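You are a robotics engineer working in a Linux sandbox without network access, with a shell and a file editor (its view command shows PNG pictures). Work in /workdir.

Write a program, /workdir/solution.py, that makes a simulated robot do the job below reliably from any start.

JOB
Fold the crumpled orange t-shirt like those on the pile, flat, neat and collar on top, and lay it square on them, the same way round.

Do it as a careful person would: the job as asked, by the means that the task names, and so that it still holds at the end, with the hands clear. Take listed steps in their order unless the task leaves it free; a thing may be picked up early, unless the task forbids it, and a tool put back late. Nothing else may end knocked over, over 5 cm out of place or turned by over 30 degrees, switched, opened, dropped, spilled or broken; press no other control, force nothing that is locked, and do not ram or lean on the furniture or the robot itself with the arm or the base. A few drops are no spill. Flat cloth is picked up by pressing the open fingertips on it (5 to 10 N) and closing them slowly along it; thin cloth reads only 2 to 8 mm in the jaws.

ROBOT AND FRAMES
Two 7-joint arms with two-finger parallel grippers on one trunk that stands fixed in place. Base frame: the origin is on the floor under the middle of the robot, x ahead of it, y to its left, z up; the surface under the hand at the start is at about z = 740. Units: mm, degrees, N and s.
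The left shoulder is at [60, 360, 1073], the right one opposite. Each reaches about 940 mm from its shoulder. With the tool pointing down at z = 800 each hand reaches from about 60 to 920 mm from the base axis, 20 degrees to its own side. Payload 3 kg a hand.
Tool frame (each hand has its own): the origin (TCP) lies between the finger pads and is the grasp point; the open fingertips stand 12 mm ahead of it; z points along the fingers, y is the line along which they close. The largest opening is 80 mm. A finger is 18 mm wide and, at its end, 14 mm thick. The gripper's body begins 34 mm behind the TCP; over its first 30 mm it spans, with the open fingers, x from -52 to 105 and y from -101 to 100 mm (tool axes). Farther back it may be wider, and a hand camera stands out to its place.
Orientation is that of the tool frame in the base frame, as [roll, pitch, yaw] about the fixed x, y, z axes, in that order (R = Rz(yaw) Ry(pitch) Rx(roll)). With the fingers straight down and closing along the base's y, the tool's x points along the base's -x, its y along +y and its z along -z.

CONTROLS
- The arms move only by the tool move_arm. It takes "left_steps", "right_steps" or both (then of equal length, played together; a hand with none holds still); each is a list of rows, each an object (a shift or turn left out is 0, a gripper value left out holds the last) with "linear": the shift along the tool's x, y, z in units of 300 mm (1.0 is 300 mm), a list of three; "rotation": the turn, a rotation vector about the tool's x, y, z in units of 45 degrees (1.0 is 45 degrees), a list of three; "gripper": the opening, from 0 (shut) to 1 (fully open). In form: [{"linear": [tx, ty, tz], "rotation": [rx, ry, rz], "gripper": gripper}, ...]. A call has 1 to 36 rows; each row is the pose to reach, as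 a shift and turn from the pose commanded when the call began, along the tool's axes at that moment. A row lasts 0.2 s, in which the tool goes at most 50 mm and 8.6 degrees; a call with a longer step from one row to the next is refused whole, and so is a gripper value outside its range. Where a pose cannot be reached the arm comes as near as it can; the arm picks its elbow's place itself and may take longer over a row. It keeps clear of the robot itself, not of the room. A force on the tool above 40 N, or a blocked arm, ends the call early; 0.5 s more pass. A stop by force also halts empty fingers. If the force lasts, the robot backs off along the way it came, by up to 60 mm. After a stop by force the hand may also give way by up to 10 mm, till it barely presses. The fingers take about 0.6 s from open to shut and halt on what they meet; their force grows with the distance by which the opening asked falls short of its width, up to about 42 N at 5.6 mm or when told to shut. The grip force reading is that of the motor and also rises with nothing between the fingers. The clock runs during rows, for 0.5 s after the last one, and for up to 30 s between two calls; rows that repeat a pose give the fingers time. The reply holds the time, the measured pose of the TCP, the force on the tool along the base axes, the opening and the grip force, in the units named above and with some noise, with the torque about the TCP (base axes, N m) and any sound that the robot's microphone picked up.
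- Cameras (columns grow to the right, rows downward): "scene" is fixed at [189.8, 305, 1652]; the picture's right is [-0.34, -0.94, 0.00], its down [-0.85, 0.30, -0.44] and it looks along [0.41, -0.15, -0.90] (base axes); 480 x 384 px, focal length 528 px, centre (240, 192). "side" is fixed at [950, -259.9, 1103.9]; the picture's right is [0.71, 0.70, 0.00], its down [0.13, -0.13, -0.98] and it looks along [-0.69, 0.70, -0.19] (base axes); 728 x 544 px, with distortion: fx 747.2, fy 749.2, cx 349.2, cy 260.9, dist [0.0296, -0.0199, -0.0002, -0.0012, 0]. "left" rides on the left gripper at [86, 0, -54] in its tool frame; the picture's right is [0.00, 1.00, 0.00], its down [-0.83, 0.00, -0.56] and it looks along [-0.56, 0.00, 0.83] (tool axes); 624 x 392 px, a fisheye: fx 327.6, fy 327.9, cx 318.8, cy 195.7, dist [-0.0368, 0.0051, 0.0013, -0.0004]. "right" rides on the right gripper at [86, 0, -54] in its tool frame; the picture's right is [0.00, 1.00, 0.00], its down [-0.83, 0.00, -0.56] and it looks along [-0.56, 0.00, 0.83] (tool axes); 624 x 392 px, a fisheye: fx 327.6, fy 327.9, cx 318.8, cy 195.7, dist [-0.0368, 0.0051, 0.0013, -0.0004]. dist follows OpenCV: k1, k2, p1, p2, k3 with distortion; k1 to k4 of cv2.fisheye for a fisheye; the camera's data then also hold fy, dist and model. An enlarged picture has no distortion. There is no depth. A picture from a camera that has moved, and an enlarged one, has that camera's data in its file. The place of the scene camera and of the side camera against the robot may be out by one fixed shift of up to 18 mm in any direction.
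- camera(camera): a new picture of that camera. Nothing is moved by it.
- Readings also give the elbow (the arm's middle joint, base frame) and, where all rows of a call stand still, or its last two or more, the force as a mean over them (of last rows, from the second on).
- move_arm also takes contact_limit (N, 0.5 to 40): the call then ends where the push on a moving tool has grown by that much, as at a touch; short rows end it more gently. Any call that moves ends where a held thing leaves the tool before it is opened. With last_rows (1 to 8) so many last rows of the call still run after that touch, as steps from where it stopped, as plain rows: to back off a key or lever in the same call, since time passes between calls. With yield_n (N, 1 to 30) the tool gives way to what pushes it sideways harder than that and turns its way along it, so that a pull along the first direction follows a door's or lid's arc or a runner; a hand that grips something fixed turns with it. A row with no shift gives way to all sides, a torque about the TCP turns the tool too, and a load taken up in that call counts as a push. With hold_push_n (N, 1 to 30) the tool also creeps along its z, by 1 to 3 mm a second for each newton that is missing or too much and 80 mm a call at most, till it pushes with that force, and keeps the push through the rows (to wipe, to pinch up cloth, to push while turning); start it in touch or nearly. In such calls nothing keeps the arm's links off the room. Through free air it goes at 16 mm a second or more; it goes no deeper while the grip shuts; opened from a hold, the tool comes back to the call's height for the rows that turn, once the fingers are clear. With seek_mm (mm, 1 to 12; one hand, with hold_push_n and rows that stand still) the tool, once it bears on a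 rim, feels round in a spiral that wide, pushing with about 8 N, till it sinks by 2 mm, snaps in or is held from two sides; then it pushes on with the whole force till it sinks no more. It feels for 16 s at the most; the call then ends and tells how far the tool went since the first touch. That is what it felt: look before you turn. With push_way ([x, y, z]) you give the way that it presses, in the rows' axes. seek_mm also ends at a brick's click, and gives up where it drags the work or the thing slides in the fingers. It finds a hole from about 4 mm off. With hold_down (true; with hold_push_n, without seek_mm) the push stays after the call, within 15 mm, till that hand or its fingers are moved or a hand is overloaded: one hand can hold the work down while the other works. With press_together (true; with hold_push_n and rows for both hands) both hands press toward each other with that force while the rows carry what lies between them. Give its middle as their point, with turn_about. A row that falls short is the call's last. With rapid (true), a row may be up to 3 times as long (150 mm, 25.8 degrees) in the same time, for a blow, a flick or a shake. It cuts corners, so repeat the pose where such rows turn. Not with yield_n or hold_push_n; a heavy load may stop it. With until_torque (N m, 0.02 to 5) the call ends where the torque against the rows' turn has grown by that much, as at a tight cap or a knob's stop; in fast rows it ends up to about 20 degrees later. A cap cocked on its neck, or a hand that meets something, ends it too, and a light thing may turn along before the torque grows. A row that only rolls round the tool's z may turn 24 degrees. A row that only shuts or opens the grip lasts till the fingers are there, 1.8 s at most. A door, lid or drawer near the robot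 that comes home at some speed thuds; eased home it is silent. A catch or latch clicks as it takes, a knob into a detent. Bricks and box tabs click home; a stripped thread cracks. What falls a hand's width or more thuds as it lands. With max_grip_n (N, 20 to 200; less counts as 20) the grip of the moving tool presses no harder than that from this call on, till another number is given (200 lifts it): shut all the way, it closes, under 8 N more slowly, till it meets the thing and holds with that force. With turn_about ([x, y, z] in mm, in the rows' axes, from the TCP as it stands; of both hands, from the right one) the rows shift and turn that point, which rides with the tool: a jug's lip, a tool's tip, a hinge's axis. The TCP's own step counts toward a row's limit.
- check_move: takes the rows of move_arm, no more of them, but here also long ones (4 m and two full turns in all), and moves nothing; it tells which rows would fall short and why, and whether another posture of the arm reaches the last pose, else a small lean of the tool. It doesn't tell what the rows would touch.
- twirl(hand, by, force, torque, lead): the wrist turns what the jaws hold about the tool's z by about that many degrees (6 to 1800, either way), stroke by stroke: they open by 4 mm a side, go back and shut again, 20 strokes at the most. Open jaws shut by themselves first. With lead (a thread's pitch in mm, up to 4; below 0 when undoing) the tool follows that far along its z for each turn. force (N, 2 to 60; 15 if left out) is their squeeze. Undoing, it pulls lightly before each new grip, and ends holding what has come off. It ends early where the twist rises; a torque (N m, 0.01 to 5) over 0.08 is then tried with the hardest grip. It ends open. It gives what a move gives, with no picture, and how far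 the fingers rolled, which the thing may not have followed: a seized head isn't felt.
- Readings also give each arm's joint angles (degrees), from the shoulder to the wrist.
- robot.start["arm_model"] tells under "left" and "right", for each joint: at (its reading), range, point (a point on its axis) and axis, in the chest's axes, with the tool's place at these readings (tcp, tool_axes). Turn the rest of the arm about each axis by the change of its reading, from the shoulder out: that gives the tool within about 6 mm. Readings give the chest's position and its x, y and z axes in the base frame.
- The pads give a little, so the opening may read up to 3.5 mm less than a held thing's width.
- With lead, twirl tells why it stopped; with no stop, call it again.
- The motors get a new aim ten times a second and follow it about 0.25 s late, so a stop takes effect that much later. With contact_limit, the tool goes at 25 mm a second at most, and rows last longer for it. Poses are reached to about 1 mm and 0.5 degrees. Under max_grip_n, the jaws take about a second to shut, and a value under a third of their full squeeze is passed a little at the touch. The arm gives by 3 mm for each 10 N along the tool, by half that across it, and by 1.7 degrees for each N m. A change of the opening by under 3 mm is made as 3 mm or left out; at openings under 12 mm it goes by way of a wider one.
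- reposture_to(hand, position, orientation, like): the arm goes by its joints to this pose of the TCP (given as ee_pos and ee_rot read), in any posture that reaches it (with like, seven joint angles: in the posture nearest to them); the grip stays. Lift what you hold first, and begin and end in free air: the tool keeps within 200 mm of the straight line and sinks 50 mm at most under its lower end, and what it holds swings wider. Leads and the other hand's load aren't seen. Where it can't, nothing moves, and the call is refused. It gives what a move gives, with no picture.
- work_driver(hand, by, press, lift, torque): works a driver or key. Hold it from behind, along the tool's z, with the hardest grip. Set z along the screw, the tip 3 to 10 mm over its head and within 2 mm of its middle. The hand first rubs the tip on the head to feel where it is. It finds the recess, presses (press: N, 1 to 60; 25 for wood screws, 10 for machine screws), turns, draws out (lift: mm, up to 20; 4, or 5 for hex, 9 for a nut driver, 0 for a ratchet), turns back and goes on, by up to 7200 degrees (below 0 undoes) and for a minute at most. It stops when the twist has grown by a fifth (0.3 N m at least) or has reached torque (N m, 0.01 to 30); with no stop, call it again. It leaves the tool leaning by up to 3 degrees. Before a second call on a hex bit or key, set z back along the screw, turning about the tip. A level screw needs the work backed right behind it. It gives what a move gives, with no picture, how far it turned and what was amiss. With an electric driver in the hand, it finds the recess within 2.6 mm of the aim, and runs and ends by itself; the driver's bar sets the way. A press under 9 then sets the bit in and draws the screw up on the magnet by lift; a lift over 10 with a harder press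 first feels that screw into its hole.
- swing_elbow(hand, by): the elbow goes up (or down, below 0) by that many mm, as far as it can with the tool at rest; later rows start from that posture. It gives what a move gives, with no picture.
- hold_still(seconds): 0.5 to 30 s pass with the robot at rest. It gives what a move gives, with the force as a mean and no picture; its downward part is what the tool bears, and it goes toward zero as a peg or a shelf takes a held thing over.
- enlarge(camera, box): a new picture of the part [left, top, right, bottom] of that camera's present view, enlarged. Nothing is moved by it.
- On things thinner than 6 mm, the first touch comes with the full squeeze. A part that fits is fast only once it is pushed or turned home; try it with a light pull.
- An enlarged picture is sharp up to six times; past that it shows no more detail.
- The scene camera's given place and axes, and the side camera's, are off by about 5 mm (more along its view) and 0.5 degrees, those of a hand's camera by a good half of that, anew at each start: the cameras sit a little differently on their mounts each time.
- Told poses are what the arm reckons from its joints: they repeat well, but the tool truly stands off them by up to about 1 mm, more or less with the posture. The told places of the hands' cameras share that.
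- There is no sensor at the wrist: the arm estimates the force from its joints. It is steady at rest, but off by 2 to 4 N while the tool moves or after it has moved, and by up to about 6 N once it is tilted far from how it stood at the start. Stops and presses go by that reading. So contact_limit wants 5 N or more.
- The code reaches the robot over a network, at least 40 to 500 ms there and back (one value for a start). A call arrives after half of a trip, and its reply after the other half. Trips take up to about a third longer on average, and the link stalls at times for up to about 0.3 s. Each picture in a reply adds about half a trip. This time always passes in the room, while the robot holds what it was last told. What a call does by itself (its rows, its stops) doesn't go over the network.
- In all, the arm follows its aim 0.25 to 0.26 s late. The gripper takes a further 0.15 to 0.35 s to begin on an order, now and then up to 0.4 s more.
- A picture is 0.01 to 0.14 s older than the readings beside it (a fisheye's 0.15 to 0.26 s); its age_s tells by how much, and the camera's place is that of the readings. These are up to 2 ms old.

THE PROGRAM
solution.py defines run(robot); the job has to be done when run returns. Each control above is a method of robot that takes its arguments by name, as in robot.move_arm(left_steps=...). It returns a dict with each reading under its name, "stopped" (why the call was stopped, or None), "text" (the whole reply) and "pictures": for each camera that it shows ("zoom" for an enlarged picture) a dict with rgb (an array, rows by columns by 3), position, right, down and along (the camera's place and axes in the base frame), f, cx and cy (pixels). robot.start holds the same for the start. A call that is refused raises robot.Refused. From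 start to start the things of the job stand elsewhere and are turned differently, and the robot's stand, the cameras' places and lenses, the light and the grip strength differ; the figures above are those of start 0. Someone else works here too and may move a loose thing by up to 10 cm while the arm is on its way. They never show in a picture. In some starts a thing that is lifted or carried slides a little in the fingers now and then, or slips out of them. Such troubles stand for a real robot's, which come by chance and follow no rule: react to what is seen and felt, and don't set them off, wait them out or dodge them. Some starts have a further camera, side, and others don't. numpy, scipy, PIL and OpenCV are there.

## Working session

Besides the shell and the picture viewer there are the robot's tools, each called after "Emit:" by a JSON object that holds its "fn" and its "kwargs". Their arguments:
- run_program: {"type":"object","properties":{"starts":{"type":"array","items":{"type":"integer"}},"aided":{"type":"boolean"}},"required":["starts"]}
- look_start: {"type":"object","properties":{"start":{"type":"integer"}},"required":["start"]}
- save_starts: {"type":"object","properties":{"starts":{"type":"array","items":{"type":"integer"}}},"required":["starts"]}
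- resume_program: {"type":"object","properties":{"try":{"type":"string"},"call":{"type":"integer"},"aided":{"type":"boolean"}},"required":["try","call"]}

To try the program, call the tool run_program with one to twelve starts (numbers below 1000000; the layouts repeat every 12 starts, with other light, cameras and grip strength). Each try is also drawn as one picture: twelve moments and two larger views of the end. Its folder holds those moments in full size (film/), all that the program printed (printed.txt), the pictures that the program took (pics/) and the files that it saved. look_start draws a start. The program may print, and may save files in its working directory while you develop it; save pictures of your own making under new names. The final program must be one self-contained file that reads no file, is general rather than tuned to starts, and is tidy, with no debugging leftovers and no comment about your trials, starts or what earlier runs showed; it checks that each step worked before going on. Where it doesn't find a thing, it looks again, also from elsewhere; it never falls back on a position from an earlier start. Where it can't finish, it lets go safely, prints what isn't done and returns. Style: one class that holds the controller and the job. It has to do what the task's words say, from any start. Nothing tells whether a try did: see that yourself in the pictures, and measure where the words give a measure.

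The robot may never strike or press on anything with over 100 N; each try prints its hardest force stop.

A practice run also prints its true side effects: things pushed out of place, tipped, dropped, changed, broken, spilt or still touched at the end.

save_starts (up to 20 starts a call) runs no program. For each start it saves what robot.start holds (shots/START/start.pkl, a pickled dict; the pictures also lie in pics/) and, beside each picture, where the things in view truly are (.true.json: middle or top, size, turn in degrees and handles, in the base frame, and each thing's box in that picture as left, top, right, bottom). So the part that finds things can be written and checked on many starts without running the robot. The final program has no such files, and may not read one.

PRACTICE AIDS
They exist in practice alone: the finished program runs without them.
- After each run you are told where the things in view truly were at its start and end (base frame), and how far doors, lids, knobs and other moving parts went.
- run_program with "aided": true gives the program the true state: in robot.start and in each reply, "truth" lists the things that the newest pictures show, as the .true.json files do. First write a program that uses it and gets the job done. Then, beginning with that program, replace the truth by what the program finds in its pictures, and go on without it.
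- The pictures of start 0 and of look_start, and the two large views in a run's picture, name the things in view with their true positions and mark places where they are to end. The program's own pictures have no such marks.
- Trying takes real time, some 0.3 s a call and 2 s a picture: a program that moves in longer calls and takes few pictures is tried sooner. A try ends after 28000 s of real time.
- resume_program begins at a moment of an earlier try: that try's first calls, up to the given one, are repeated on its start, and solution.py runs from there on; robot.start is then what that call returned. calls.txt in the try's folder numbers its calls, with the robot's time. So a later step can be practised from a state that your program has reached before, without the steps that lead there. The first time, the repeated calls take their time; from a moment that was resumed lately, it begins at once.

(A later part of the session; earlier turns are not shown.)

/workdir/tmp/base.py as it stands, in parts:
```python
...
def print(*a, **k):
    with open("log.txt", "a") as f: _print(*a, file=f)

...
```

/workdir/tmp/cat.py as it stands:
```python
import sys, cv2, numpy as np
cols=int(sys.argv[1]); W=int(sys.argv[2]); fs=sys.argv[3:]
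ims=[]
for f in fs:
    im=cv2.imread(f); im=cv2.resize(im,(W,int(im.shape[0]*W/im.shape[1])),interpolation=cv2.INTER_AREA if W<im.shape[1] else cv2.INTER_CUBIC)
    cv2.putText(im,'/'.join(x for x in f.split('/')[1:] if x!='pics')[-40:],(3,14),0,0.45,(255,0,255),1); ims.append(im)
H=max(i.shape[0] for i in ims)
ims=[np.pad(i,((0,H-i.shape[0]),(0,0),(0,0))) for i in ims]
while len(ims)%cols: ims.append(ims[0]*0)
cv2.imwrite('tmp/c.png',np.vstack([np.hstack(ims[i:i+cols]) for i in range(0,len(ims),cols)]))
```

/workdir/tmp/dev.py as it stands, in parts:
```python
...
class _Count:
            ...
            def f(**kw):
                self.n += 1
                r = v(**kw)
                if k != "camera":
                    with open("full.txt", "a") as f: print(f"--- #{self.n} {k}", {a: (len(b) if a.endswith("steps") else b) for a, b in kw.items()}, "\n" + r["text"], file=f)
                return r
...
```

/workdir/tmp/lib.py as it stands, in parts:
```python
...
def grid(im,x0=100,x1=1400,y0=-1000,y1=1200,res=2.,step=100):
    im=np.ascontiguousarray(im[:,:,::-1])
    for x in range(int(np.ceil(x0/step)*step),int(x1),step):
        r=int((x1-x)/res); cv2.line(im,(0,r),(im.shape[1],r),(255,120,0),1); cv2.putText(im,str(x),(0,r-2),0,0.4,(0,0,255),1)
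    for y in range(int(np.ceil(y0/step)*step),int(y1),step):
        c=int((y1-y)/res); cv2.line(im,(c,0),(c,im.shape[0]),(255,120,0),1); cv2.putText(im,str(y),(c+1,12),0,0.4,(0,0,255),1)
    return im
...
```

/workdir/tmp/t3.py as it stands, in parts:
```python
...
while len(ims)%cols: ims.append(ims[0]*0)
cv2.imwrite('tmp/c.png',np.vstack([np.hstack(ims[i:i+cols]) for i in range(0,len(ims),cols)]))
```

```bash
cd /workdir && cat > tmp/grid.py <<'E'
import sys, cv2, numpy as np, os
# usage: grid.py RUN starts(comma) maps(comma) [zoom]  -> one row per start
run=sys.argv[1]; starts=sys.argv[2].split(','); maps=sys.argv[3].split(','); Z=float(sys.argv[4]) if len(sys.argv)>4 else 1
def tile(f,W,H=340):
    if not os.path.exists(f): return np.zeros((int(H*Z),int(W*Z),3),np.uint8)
    a=cv2.imread(f,-1); m=a[...,3]==255; im=a[...,:3].astype(np.float32)
    r,c=np.nonzero(m); c0=int(np.clip((c.min()+c.max()-W)//2,0,im.shape[1]-W)); r0=int(np.clip((r.min()+r.max()-H)//2,0,im.shape[0]-H))
    im=im[r0:r0+H,c0:c0+W]; im=np.clip(im+1.0*(im-cv2.GaussianBlur(im,(0,0),5))*m[r0:r0+H,c0:c0+W,None],0,255).astype(np.uint8)
    im=cv2.resize(im,(int(W*Z),int(H*Z)),interpolation=cv2.INTER_CUBIC)
    for x in range(200,1100,100):
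        rr=int(((1200-x)/2-r0)*Z); cv2.putText(im,str(x),(0,rr+4),0,0.3,(255,0,0),1)
        for y in range(-1000,1100,100):
            cc=int(((1050-y)/2-c0)*Z); cv2.drawMarker(im,(cc,rr),(255,80,0),cv2.MARKER_CROSS,4,1)
            if x==1000: cv2.putText(im,str(y),(cc-10,10),0,0.3,(255,0,0),1)
    cv2.putText(im,f.replace('runs/','').replace('.png',''),(3,im.shape[0]-5),0,0.45,(255,0,255),1); return im
W=int(sys.argv[5]) if len(sys.argv)>5 else 390
H=int(sys.argv[6]) if len(sys.argv)>6 else 320
T=[[tile(f'runs/{run}_start{s}/map{int(k):02d}.png',W,H) for s in starts] for k in maps]
cv2.imwrite('tmp/c.png',np.vstack([np.hstack(r) for r in T]))
E
python tmp/grid.py 014 0,1,2,3,4 2,3,4,5; cp tmp/c.png tmp/c1.png; python tmp/grid.py 014 6,8,9,11 2,3,4,5
```

```text
(no output)
```

View /workdir/tmp/c1.png

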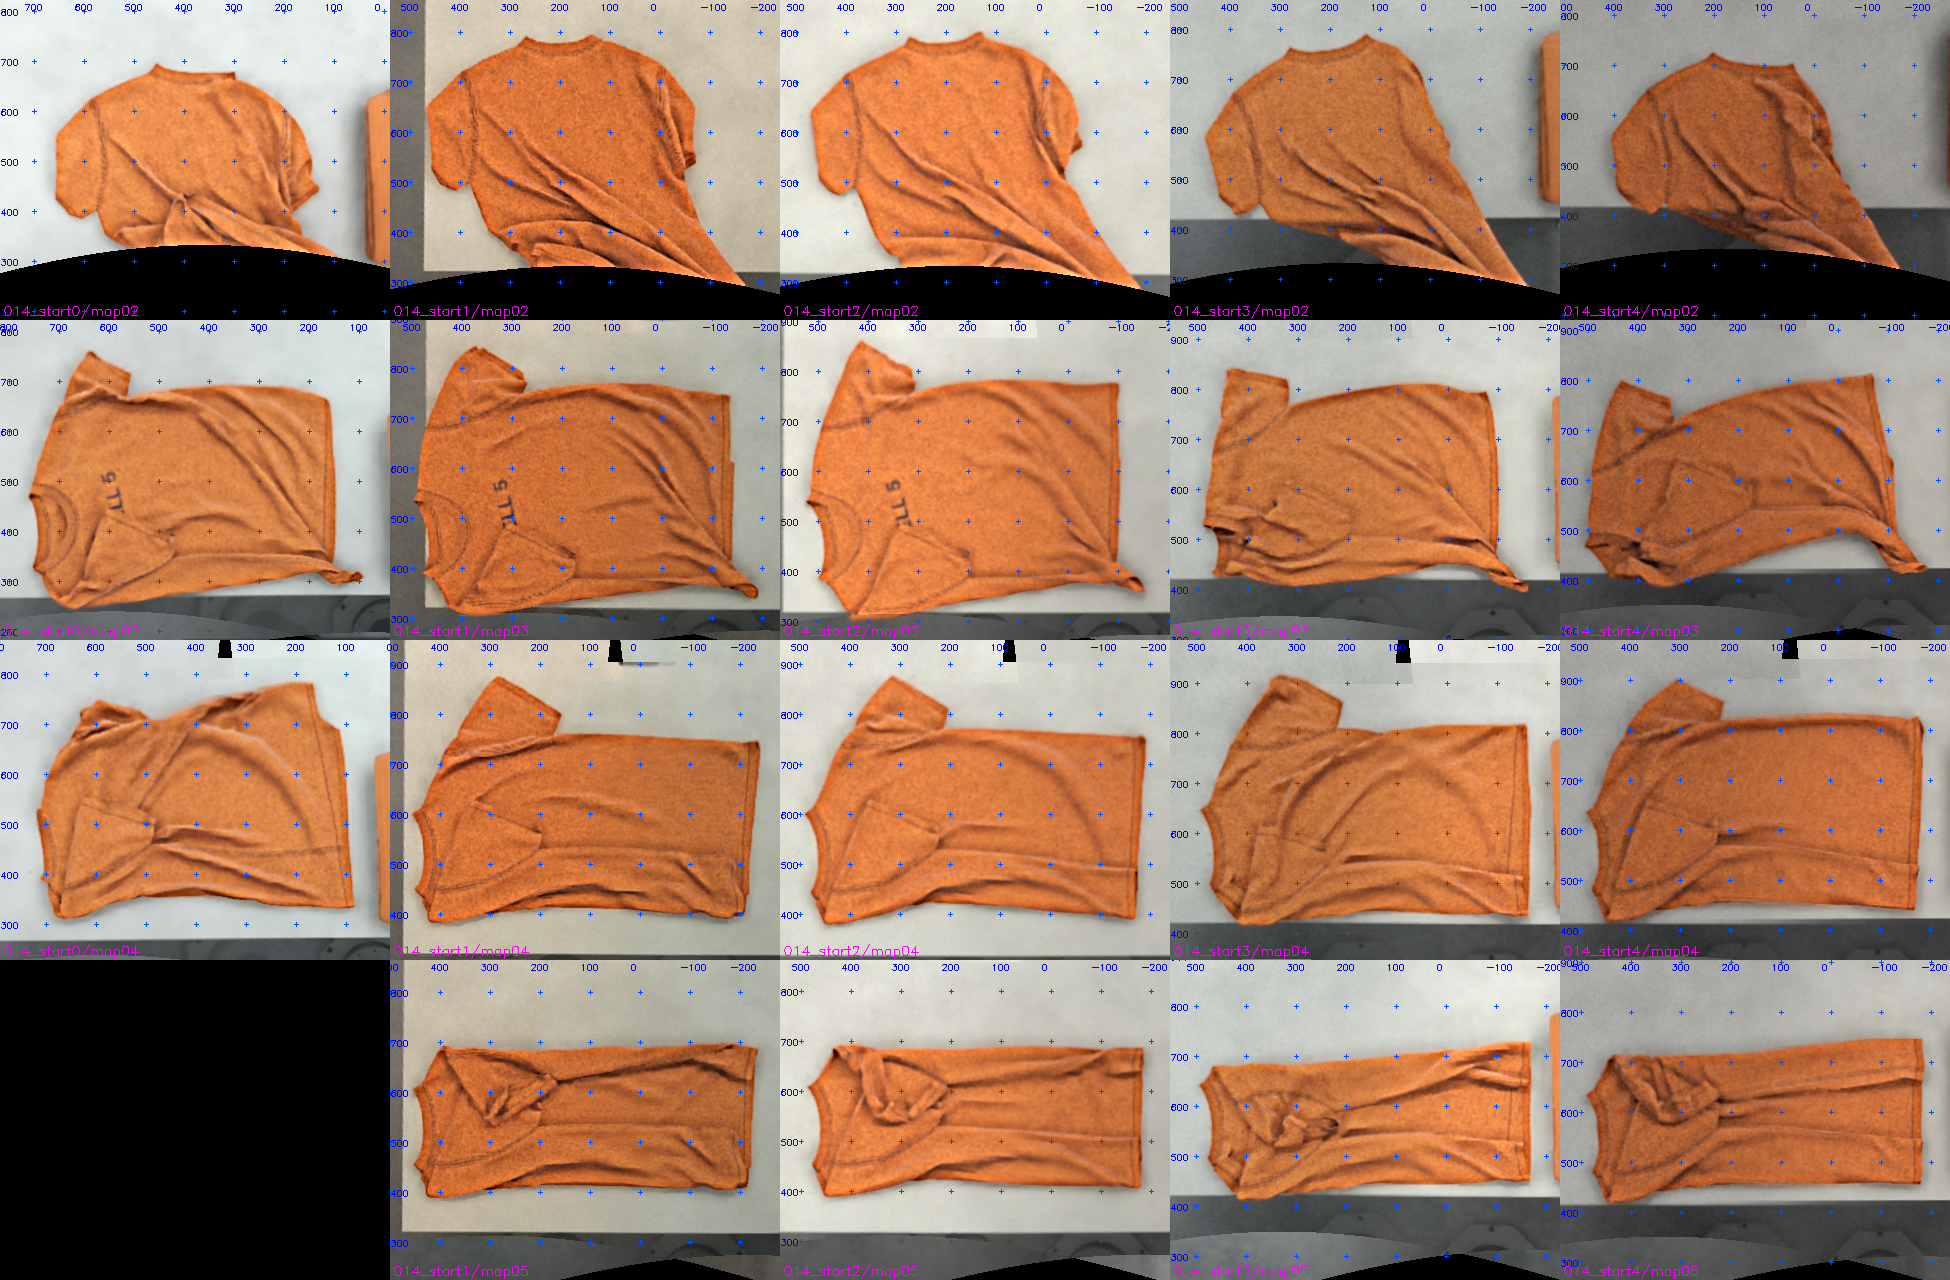

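View /workdir/tmp/c.png

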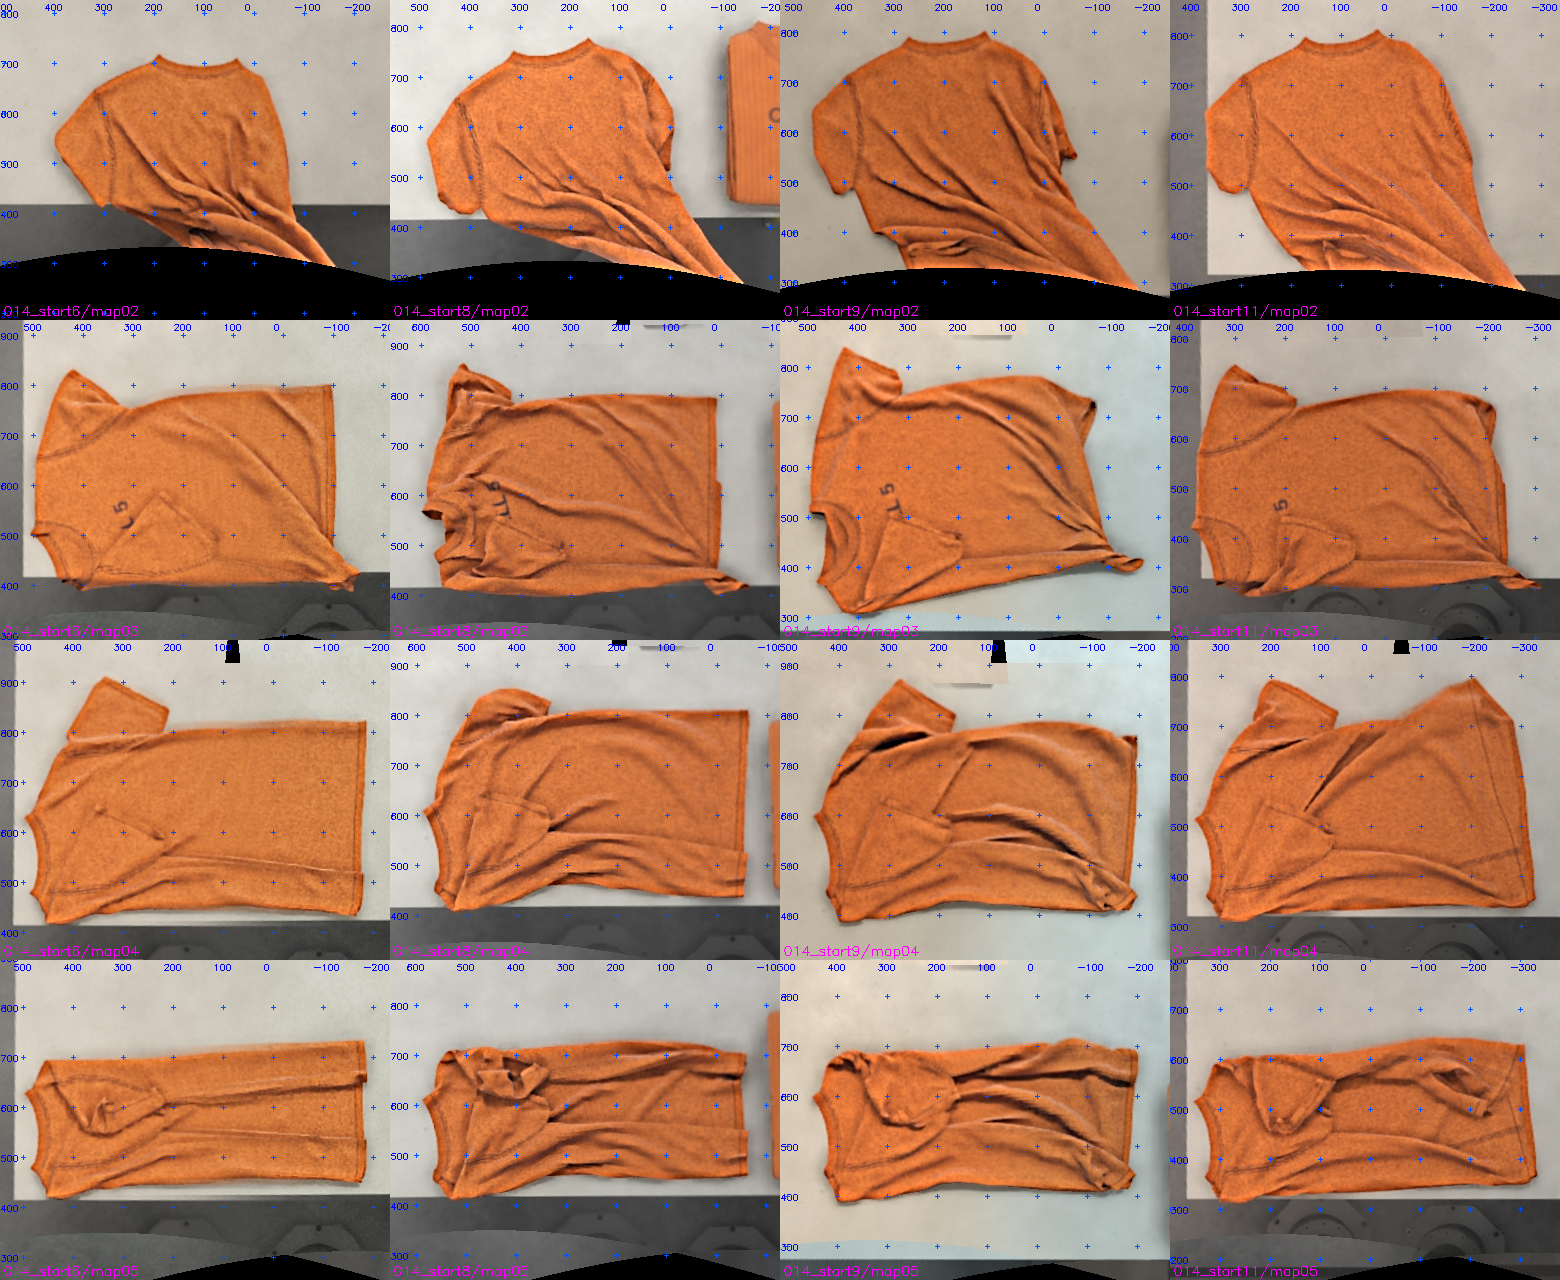

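```bash
cd /workdir && python tmp/grid.py 014 1,2,3,4,6,8,9,11 6,7,8 0.82 300 250; for s in 0 1 2 3 4 6 8 9 11; do echo == $s; grep -v "^  \|^map\|^table\|^pile\|^shoulder" runs/014_start$s/log.txt | tr '\n' ';' | sed -E 's/ +/ /g; s/\. / /g'; echo; done
```

```text
== 0
work [456.6 91 ];chest [406 762.] 94.5 91.900826 39.00658;hem [684.2 161.3] 88.4 21.2 -5.0;spots [555.7 708.6] [589.7 179.9] 529.8;chest [444 722.] 94.5 72.94303 21.289999;hem [789.7 181.4] 103.8 7.7 -11.5;near fold [158 154 148 142 128 118 112 110 106 110 119 136.];spots -309.1 -65.3 -535.2 -138.1;
== 1
work [ 530 -206.];chest [458 492.] 102.0 81.57571 75.29168;hem [ 750.9 -129.8] 85.2 4.9 -8.3;spots [612.5 462.5] [ 657.2 -109.9] 574.1;chest [518 454.] 90.0 88.71697 77.00421;hem [ 741.1 -240.8] 86.4 5.7 2.1;near fold [124 112 116 111 107 104 104 103 107 115 123 135.];spots -178.0 -149.5 -669.1 -27.1;packet [ 554.3 -223 ] 90.8 677.0 277.8 -1.5;draw 40;packet [553.3 70.1] 91.5 367.0 285.2 4.9;aside 130;
== 2
work [ 530 -170.];chest [466 514.] 102.0 81.3562 75.18019;hem [774 -96.5] 87.8 1.5 -4.1;spots [620.5 484.5] [679.7 -75.9] 563.5;chest [512 486.] 91.5 83.206406 77.85458;hem [ 754.5 -191.3] 86.9 4.2 1.0;near fold [135 127 122 117 110 104 99 96 98 109 122 132.];spots -179.2 -146.2 -656.2 -40.1;packet [ 548.9 -180 ] 89.7 663.0 269.7 -1.4;draw 40;packet [563.3 102.5] 93.8 367.0 288.0 0.8;aside 30;
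== 3
work [ 568 -161.];chest [496 482.] 100.5 60.188473 45.20711;hem [804.8 -83.7] 90.0 14.5 -3.3;spots [649.1 451.4] [709.8 -68.7] 523.7;chest [556 486.] 93.0 64.987656 77.39008;hem [ 821.6 -157.4] 93.0 6.5 0.6;near fold [153 145 146 141 135 130 127 135 134 138 145 144.];spots -174.0 -173.9 -631.4 -66.8;packet [ 591.2 -166.1] 94.3 653.0 258.7 -1.9;draw 40;packet [575.2 98.1] 95.5 372.0 274.1 0.5;aside 50;
== 4
work [ 568 -170.];chest [402 480.] 111.0 50.21769 55.830032;hem [815 -61.4] 99.3 3.1 -4.6;spots [561.4 469.4] [718.7 -61 ] 553.3;chest [554 484.] 91.5 91.269936 47.0393;hem [ 829 -185.7] 89.8 11.0 1.4;near fold [129 121 116 113 110 108 107 106 110 115 120 136.];spots -188.6 -135.1 -651.2 -64.3;packet [ 607.2 -180.4] 93.1 667.0 271.5 -3.1;draw 50;packet [584.8 89.3] 92.4 375.0 279.5 2.2;aside 105;
== 6
work [ 568 -170.];chest [432 482.] 109.5 54.74899 65.494774;hem [799.6 -98.4] 93.2 4.7 1.3;spots [588.7 473.8] [703.3 -78.7] 564.3;chest [544 490.] 93.0 81.44821 75.711784;hem [ 826.5 -187.1] 93.2 6.8 6.1;near fold [141 131 128 121 115 116 115 111 110 114 115 130.];spots -173.6 -149.6 -665.1 -66.1;packet [ 598.8 -179.4] 93.6 673.0 260.1 -2.3;draw 65;packet [578.1 84.5] 94.5 364.0 274.7 5.5;aside 205;
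== 8
work [568 -55.];chest [498 588.] 100.5 50.98827 44.182915;hem [798.9 16.3] 89.6 4.7 -4.8;spots [651.5 555.4] [704.1 34 ] 524.1;chest [528 578.] 96.0 86.9744 37.44823;hem [809 -62.8] 90.0 2.9 2.5;near fold [137 153 144 136 123 114 101 93 96 113 120 125.];spots -197.4 -103.2 -637.4 -54.9;packet [597.3 -54.6] 92.5 640.0 274.4 1.1;draw 130;packet [603.1 128.8] 98.9 369.0 284.6 5.3;aside 0;
== 9
work [ 530 -170.];chest [428 486.] 108.0 47.25008 73.868515;hem [786.3 -67.1] 93.9 48.7 -1.1;spots [585.7 469.9] [688.8 -32.6] 513.0;chest [506 440.] 94.5 70.07495 56.34548;hem [ 772.6 -194.4] 86.9 15.9 -1.9;near fold [128 142 138 132 124 114 108 100 106 114 122 122.];spots -185.0 -143.0 -624.0 -48.8;packet [ 564.1 -188.4] 92.0 634.0 286.7 -1.3;draw 40;packet [532.2 63.8] 86.6 381.0 293.5 -1.2;aside 0;
== 11
work [ 470 -310.];chest [348 368.] 108.0 64.46228 60.027016;hem [ 701.2 -207 ] 92.7 27.6 -7.0;spots [504.1 356.7] [ 605.2 -189.5] 555.5;chest [428 342.] 96.0 85.44164 49.580807;hem [ 806.8 -238.9] 113.1 30.9 2.6;near fold [156 151 140 136 133 130 129 125 122 121 116 129.];spots -180.7 -151.9 -595.1 -146.5;packet [ 503.7 -318.1] 94.1 668.0 287.0 -1.9;refused it found no way there; nothing moved;draw 40;packet [482.6 -37.3] 95.1 372.0 285.5 -2.3;aside 235;
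```

View /workdir/tmp/c.png

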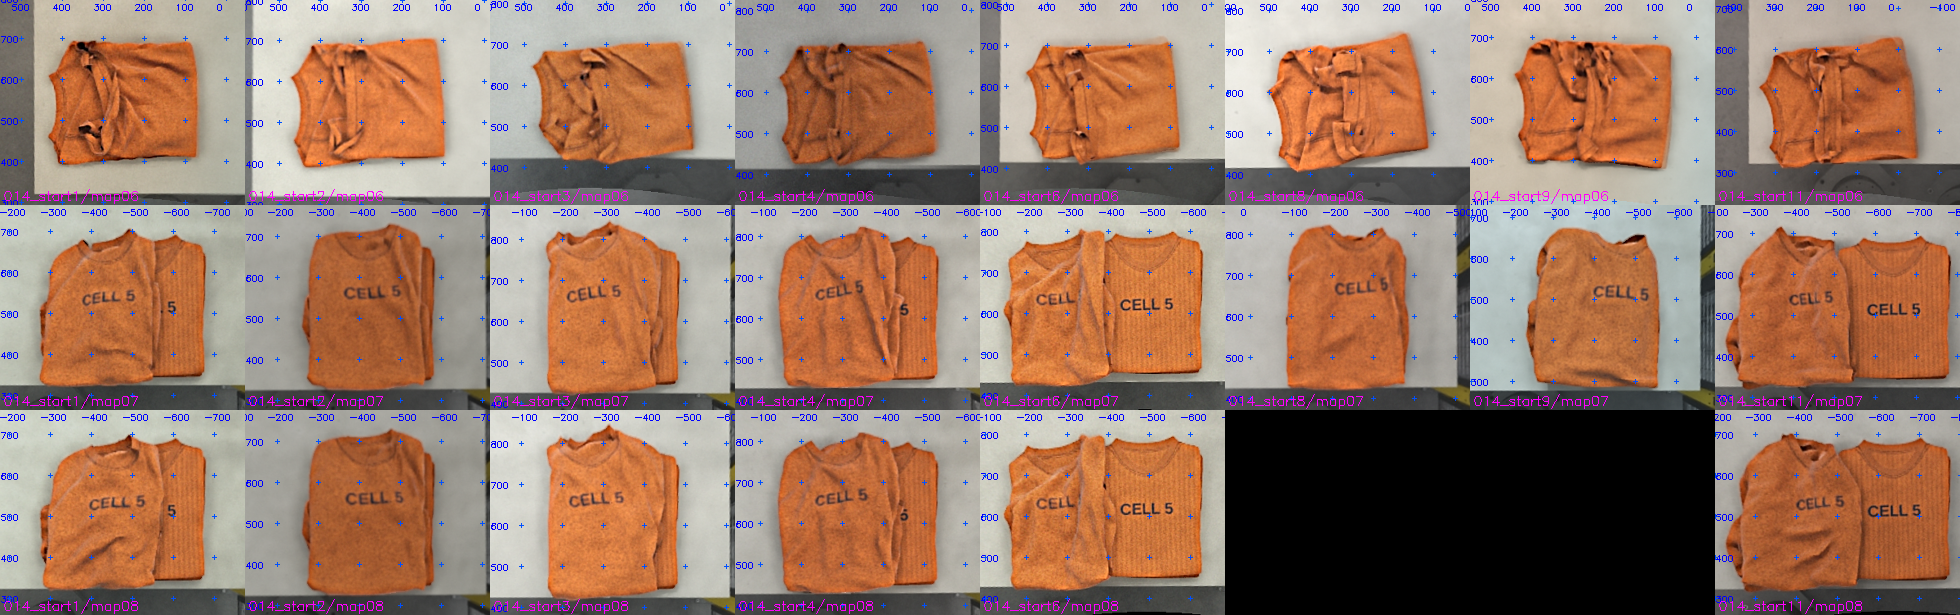

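```bash
cd /workdir && for s in 1 4; do echo == $s; grep -v "^      T" runs/014_start$s/log.txt | tail -26 | sed -E 's/ j\[[^]]*\]//g' | cut -c1-200; done; echo; tail -4 runs/014_start0/log.txt | cut -c1-400; ls runs/014_start{1,2,4,9}/pics | grep png | tr '\n' ' '
```

```text
== 1
  #82 t=185.7 (1109) l[665,92,789] F[-1,1,0] o61.9 r[441,80,790] F[-1,0,1] o61.9
  #83 t=189.5 (1152) l[666,91,762] F[-2,2,4] o61.9 r[440,82,759] F[1,0,3] o61.9
  #84 t=190.9 (1166) l[665,92,763] F[-1,0,3] o61.9 r[441,81,759] F[0,2,4] o61.9
  #85 t=191.7 (1174) l[666,92,762] F[-2,0,5] o61.9 r[441,81,758] F[1,2,7] o61.9
  #86 t=193.6 (1195) l[666,91,762] F[-1,0,5] o31.1 r[441,82,758] F[2,3,8] o29.7
  #87 t=199.2 (1260) l[666,92,762] F[-1,1,6] o7.3 r[441,82,758] F[2,0,8] o4.5
  #88 t=208.5 (1383) l[592,-66,1160] F[1,0,-1] o7.0 r[595,-289,1162] F[0,0,0] o4.2
  #89 t=212.5 (1429) l[704,-299,1168] F[1,2,-2] o6.6 r[706,-522,1171] F[1,1,1] o4.2
  snap 90
  #91 t=217.1 (1485) l[368,-299,817] F[1,1,0] o6.6 r[370,-526,820] F[1,1,1] o4.2
  snap 92
  #93 t=218.7 (1507) l[368,-300,817] F[1,2,0] o39.5 r[370,-526,820] F[1,1,1] o40.2
  #94 t=220.5 (1524) l[330,-298,897] F[0,3,0] o39.5 r[332,-525,901] F[0,2,2] o40.2
  #95 t=224.2 (1529) l[450,302,1151] F[0,0,0] o79.8 r[332,-525,900] F[1,0,1] o40.2
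  #96 t=229.6 (1535) l[450,300,1152] F[0,2,0] o79.8 r[332,-525,900] F[0,1,2] o40.2
  #97 t=233.1 (1538) l[450,300,1152] F[0,2,-2] o79.8 r[492,-539,1296] F[0,1,0] o80.1
map 7 after call 98
  #99 t=236.6 (1543) l[450,300,1152] F[0,1,-1] o79.8 r[521,-526,900] F[-2,2,0] o70.0
  #100 t=237.8 (1547) l[450,300,1152] F[0,1,-1] o79.8 r[521,-527,829] F[-3,0,1] o70.0
  #101 t=241.3 (1580) l[450,300,1152] F[0,1,-1] o79.8 r[521,-527,802] F[0,0,4] o70.0
  #102 t=242.1 (1587) l[450,300,1152] F[0,1,0] o79.8 r[521,-527,801] F[0,1,6] o70.0
  #103 t=245.1 (1618) l[450,300,1152] F[-1,1,-1] o79.8 r[520,-658,799] F[-2,3,1] o70.0
  snap 104
  #105 t=246.6 (1620) l[450,300,1152] F[0,1,-1] o79.8 r[520,-657,859] F[0,1,-1] o70.0
  #106 t=249.9 (1622) l[450,300,1152] F[0,1,0] o79.8 r[488,-542,1291] F[-2,1,-1] o80.1
map 8 after call 107
== 4
  #82 t=196.1 (1337) l[695,117,762] F[0,0,3] o62.2 r[474,96,760] F[3,-1,2] o61.9
  #83 t=197.5 (1354) l[694,118,763] F[-1,0,3] o61.9 r[475,96,759] F[1,-1,2] o61.9
  #84 t=198.3 (1363) l[694,117,762] F[1,-1,4] o62.2 r[475,96,758] F[1,-2,7] o61.7
  #85 t=199.4 (1378) l[695,118,762] F[1,1,5] o29.4 r[475,97,758] F[0,0,8] o31.3
  #86 t=201.6 (1410) l[694,117,762] F[-1,0,6] o8.2 r[475,96,758] F[2,-2,7] o8.2
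  #87 t=210.8 (1530) l[686,-39,1173] F[-1,0,-1] o7.3 r[685,-260,1174] F[2,0,0] o6.9
  #88 t=214.3 (1568) l[812,-176,1178] F[4,-1,-2] o7.1 r[811,-397,1178] F[2,-2,-2] o6.9
  snap 89
  #90 t=218.8 (1619) l[475,-180,819] F[0,1,0] o7.1 r[476,-401,819] F[3,-2,0] o6.7
  snap 91
  #92 t=220.1 (1630) l[476,-180,820] F[0,-1,1] o40.1 r[476,-401,819] F[2,-2,0] o39.9
  #93 t=221.8 (1638) l[437,-180,899] F[0,0,0] o40.1 r[436,-401,899] F[2,-1,0] o39.9
  #94 t=225.6 (1640) l[451,304,1151] F[1,0,1] o80.0 r[436,-400,899] F[2,-1,1] o39.9
  #95 t=227.7 (1642) l[450,300,1152] F[0,1,1] o80.0 r[436,-401,899] F[2,0,0] o39.9
  #96 t=231.1 (1644) l[451,300,1152] F[0,-1,2] o80.0 r[596,-393,1295] F[0,-1,-1] o79.8
  #97 t=233.2 (1646) l[451,300,1152] F[0,-1,1] o80.0 r[595,-396,1292] F[3,-1,1] o79.8
map 7 after call 98
  #99 t=236.6 (1650) l[450,300,1152] F[0,-1,0] o80.0 r[625,-402,896] F[2,-1,0] o69.7
  #100 t=237.8 (1653) l[450,300,1152] F[-1,0,1] o80.0 r[626,-402,826] F[3,-1,1] o69.7
  #101 t=241.1 (1676) l[450,300,1152] F[1,0,1] o80.0 r[627,-402,800] F[0,-1,4] o69.7
  #102 t=241.9 (1682) l[450,300,1152] F[1,0,1] o80.0 r[627,-402,799] F[1,-1,5] o69.7
  #103 t=244.5 (1697) l[451,300,1152] F[1,1,2] o80.0 r[626,-507,797] F[3,0,1] o69.7
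  snap 104
  #105 t=245.8 (1699) l[451,300,1152] F[1,1,1] o80.0 r[625,-507,856] F[2,0,-1] o69.7
  #106 t=249.1 (1701) l[451,300,1152] F[0,-1,0] o80.0 r[592,-396,1290] F[2,-2,0] o79.8
map 8 after call 107

near fold [158. 154. 148. 142. 128. 118. 112. 110. 106. 110. 119. 136.]
spots -309.1 -65.3 -535.2 -138.1
  #52 t=129.1 (815) l[690,427,862] F[0,-2,1] o37.7 j[18,108,42,-89] r[755,199,862] F[-2,-1,-1] o38.4 j[5,46,28,0]
  #53 t=131.0 (821) l[690,427,770] F[2,-2,1] o37.7 j[14,106,34,-86] r[757,199,774] F[-2,-1,2] o38.4 j[4,35,11,1] !! ['stopped in row 4 (right hand): the force on the tool passed its limit at 40 N (the readings are from after the stop); the commanded pose is now the measured one']
000_left.png 000_right.png 000_scene.png 000_side.png 002_left.png 003_right.png 016_side.png 024_left.png 035_side.png 038_side.png 043_left.png 044_right.png 057_side.png 060_side.png 065_left.png 066_right.png 076_side.png 081_left.png 082_right.png 096_side.png 101_left.png 102_right.png 117_side.png 119_side.png 127_right.png 133_side.png 137_right.png 000_left.png 000_right.png 000_scene.png 000_side.png 002_left.png 003_right.png 017_side.png 025_left.png 036_side.png 039_side.png 044_left.png 045_right.png 058_side.png 061_side.png 066_left.png 067_right.png 078_side.png 083_left.png 084_right.png 098_side.png 104_left.png 105_right.png 120_side.png 122_side.png 129_right.png 136_side.png 139_right.png 000_left.png 000_right.png 000_scene.png 000_side.png 002_left.png 003_right.png 016_side.png 024_left.png 035_side.png 038_side.png 043_left.png 044_right.png 057_side.png 060_side.png 065_left.png 066_right.png 077_side.png 082_left.png 083_right.png 097_side.png 102_left.png 103_right.png 115_side.png 117_side.png 125_right.png 132_side.png 135_right.png 000_left.png 000_right.png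 000_scene.png 000_side.png 002_left.png 003_right.png 016_side.png 024_left.png 034_side.png 037_side.png 042_left.png 043_right.png 055_side.png 058_side.png 063_left.png 064_right.png 074_side.png 079_left.png 080_right.png 094_side.png 099_left.png 100_right.png 113_side.png 115_side.png 122_right.png 
```

```bash
cd /workdir && python tmp/cat.py 3 640 runs/014_start1/pics/{117,119,133}_side.png runs/014_start9/pics/{094,113,115}_side.png runs/014_start2/pics/{120,136}_side.png runs/014_start9/pics/122_right.png
```

```text
(no output)
```

View /workdir/tmp/c.png

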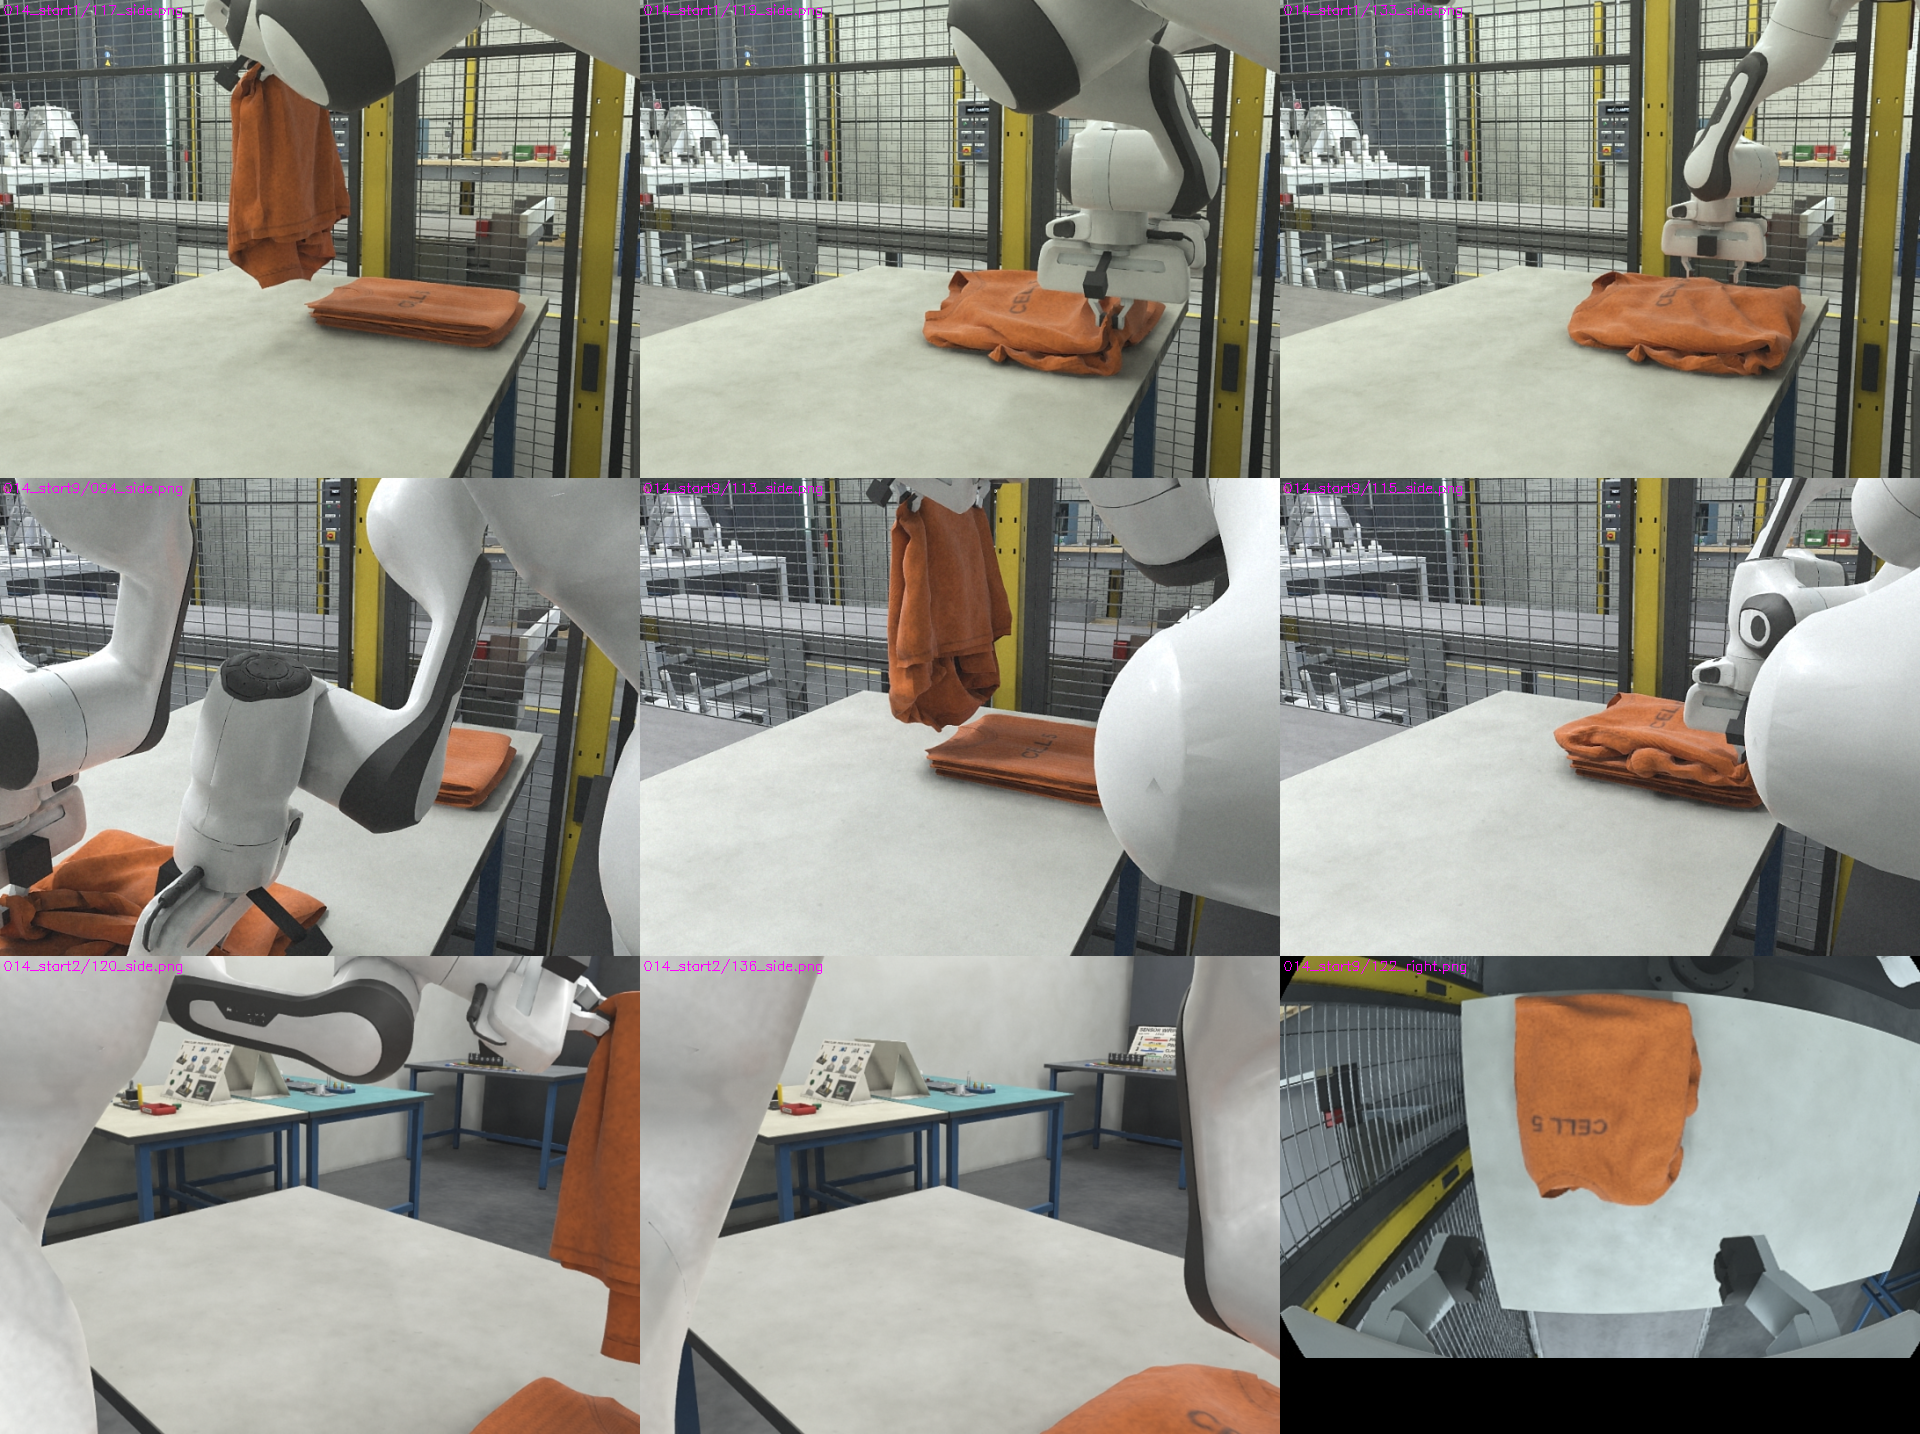

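```bash
cd /workdir && python - <<'E'
import cv2,numpy as np
ims=[]
for f,x1,y0,n in (("runs/014_start2/map01.png",560,20,110),("runs/014_start4/map01.png",610,30,110),("runs/014_start2/map07.png",760,-190,230)):
    a=cv2.imread(f,-1)[...,:3]; c0=(1050-y0)//2; r0=(1200-x1)//2; Z=600/n
    im=cv2.resize(a[r0:r0+n,c0:c0+n],(600,600),interpolation=cv2.INTER_CUBIC)
    g=im.astype(float); im=np.ascontiguousarray(np.clip((g-cv2.GaussianBlur(g,(0,0),12))*(n<200)+g,0,255).astype(np.uint8))
    for x in range(300,900,50):
        for y in range(-700,600,50):
            p=(int(((1050-y)/2-c0+.5)*Z),int(((1200-x)/2-r0+.5)*Z)); cv2.drawMarker(im,p,(255,80,0),cv2.MARKER_CROSS,5,1)
            if x==850: cv2.putText(im,str(y),(p[0]-12,20),0,0.45,(255,0,0),1)
        cv2.putText(im,str(x),(0,p[1]+4),0,0.45,(255,0,0),1)
    ims.append(im)
cv2.imwrite('tmp/c.png',np.hstack(ims))
E
for s in 0 1 2 3 4 6 8 9 11; do echo -n "$s: "; grep "^  #" runs/014_start$s/log.txt | awk '{gsub("o","",$6);gsub("o","",$10); if(($6<12&&pl>=12)||($10<12&&pr>=12)) printf "%s L%s/%s R%s/%s | ", $1,$6,$5,$10,$9; pl=$6+0;pr=$10+0}' | head -c 10 >/dev/null; python - <<E
import re
pl=pr=80
for l in open('runs/014_start$s/log.txt'):
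    m=re.match(r'  #(\d+).*l\[.*?,(\d+)\] F\[.*?,(-?\d+)\] o([\d.]+).* r\[.*?,(\d+)\] F\[.*?,(-?\d+)\] o([\d.]+)',l)
    if m:
        n,zl,fl,ol,zr,fr,orr=m.groups()
        if float(ol)<12<=pl or float(orr)<12<=pr: print(f"#{n} {ol}({fl}) {orr}({fr}) |",end=' ')
        pl,pr=float(ol),float(orr)
print()
E
done
```

```text
0: #11 4.4(8) 4.2(4) | #25 5.1(9) 4.1(-1) | #41 4.1(4) 2.7(5) | 
1: #10 5.2(3) 5.6(7) | #24 3.8(5) 5.2(-1) | #40 3.8(4) 3.1(6) | #55 2.1(5) 3.5(6) | #70 6.3(6) 4.5(10) | #87 7.3(6) 4.5(8) | 
2: #10 4.4(6) 5.2(3) | #24 6.7(5) 3.0(-2) | #40 4.4(7) 4.4(7) | #56 3.0(8) 3.0(7) | #71 7.8(7) 8.1(6) | #89 7.0(7) 8.5(8) | 
3: #10 4.3(8) 4.3(5) | #25 5.0(5) 3.8(-1) | #41 4.1(8) 3.6(8) | #57 3.6(6) 3.8(5) | #71 6.7(7) 6.7(8) | #87 8.4(7) 3.8(8) | 
4: #10 6.5(5) 6.3(6) | #24 6.3(8) 4.2(1) | #40 4.2(8) 4.2(4) | #56 4.6(6) 3.6(5) | #71 6.3(6) 6.9(6) | #86 8.2(6) 8.2(7) | 
6: #10 4.4(4) 4.9(4) | #25 5.7(5) 4.2(-1) | #41 3.9(8) 4.2(4) | #57 3.4(6) 3.4(3) | #72 6.8(8) 5.5(5) | #88 6.8(6) 7.8(5) | 
8: #10 6.2(4) 4.7(4) | #25 4.4(2) 4.7(-1) | #41 4.7(5) 4.2(4) | #57 3.6(6) 3.4(5) | #72 8.8(6) 4.7(4) | #87 6.8(6) 5.2(7) | 
9: #10 6.0(6) 4.3(5) | #24 4.3(7) 3.1(2) | #39 5.5(2) 4.3(7) | #54 4.1(4) 4.8(5) | #69 6.2(2) 10.8(13) | #84 7.2(3) 8.2(7) | 
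11: #9 6.1(5) 4.8(7) | #23 4.9(7) 4.4(0) | #39 3.4(7) 2.4(6) | #54 3.2(3) 3.1(3) | #70 4.9(7) 4.1(4) | #87 8.8(8) 6.1(11) | 
```

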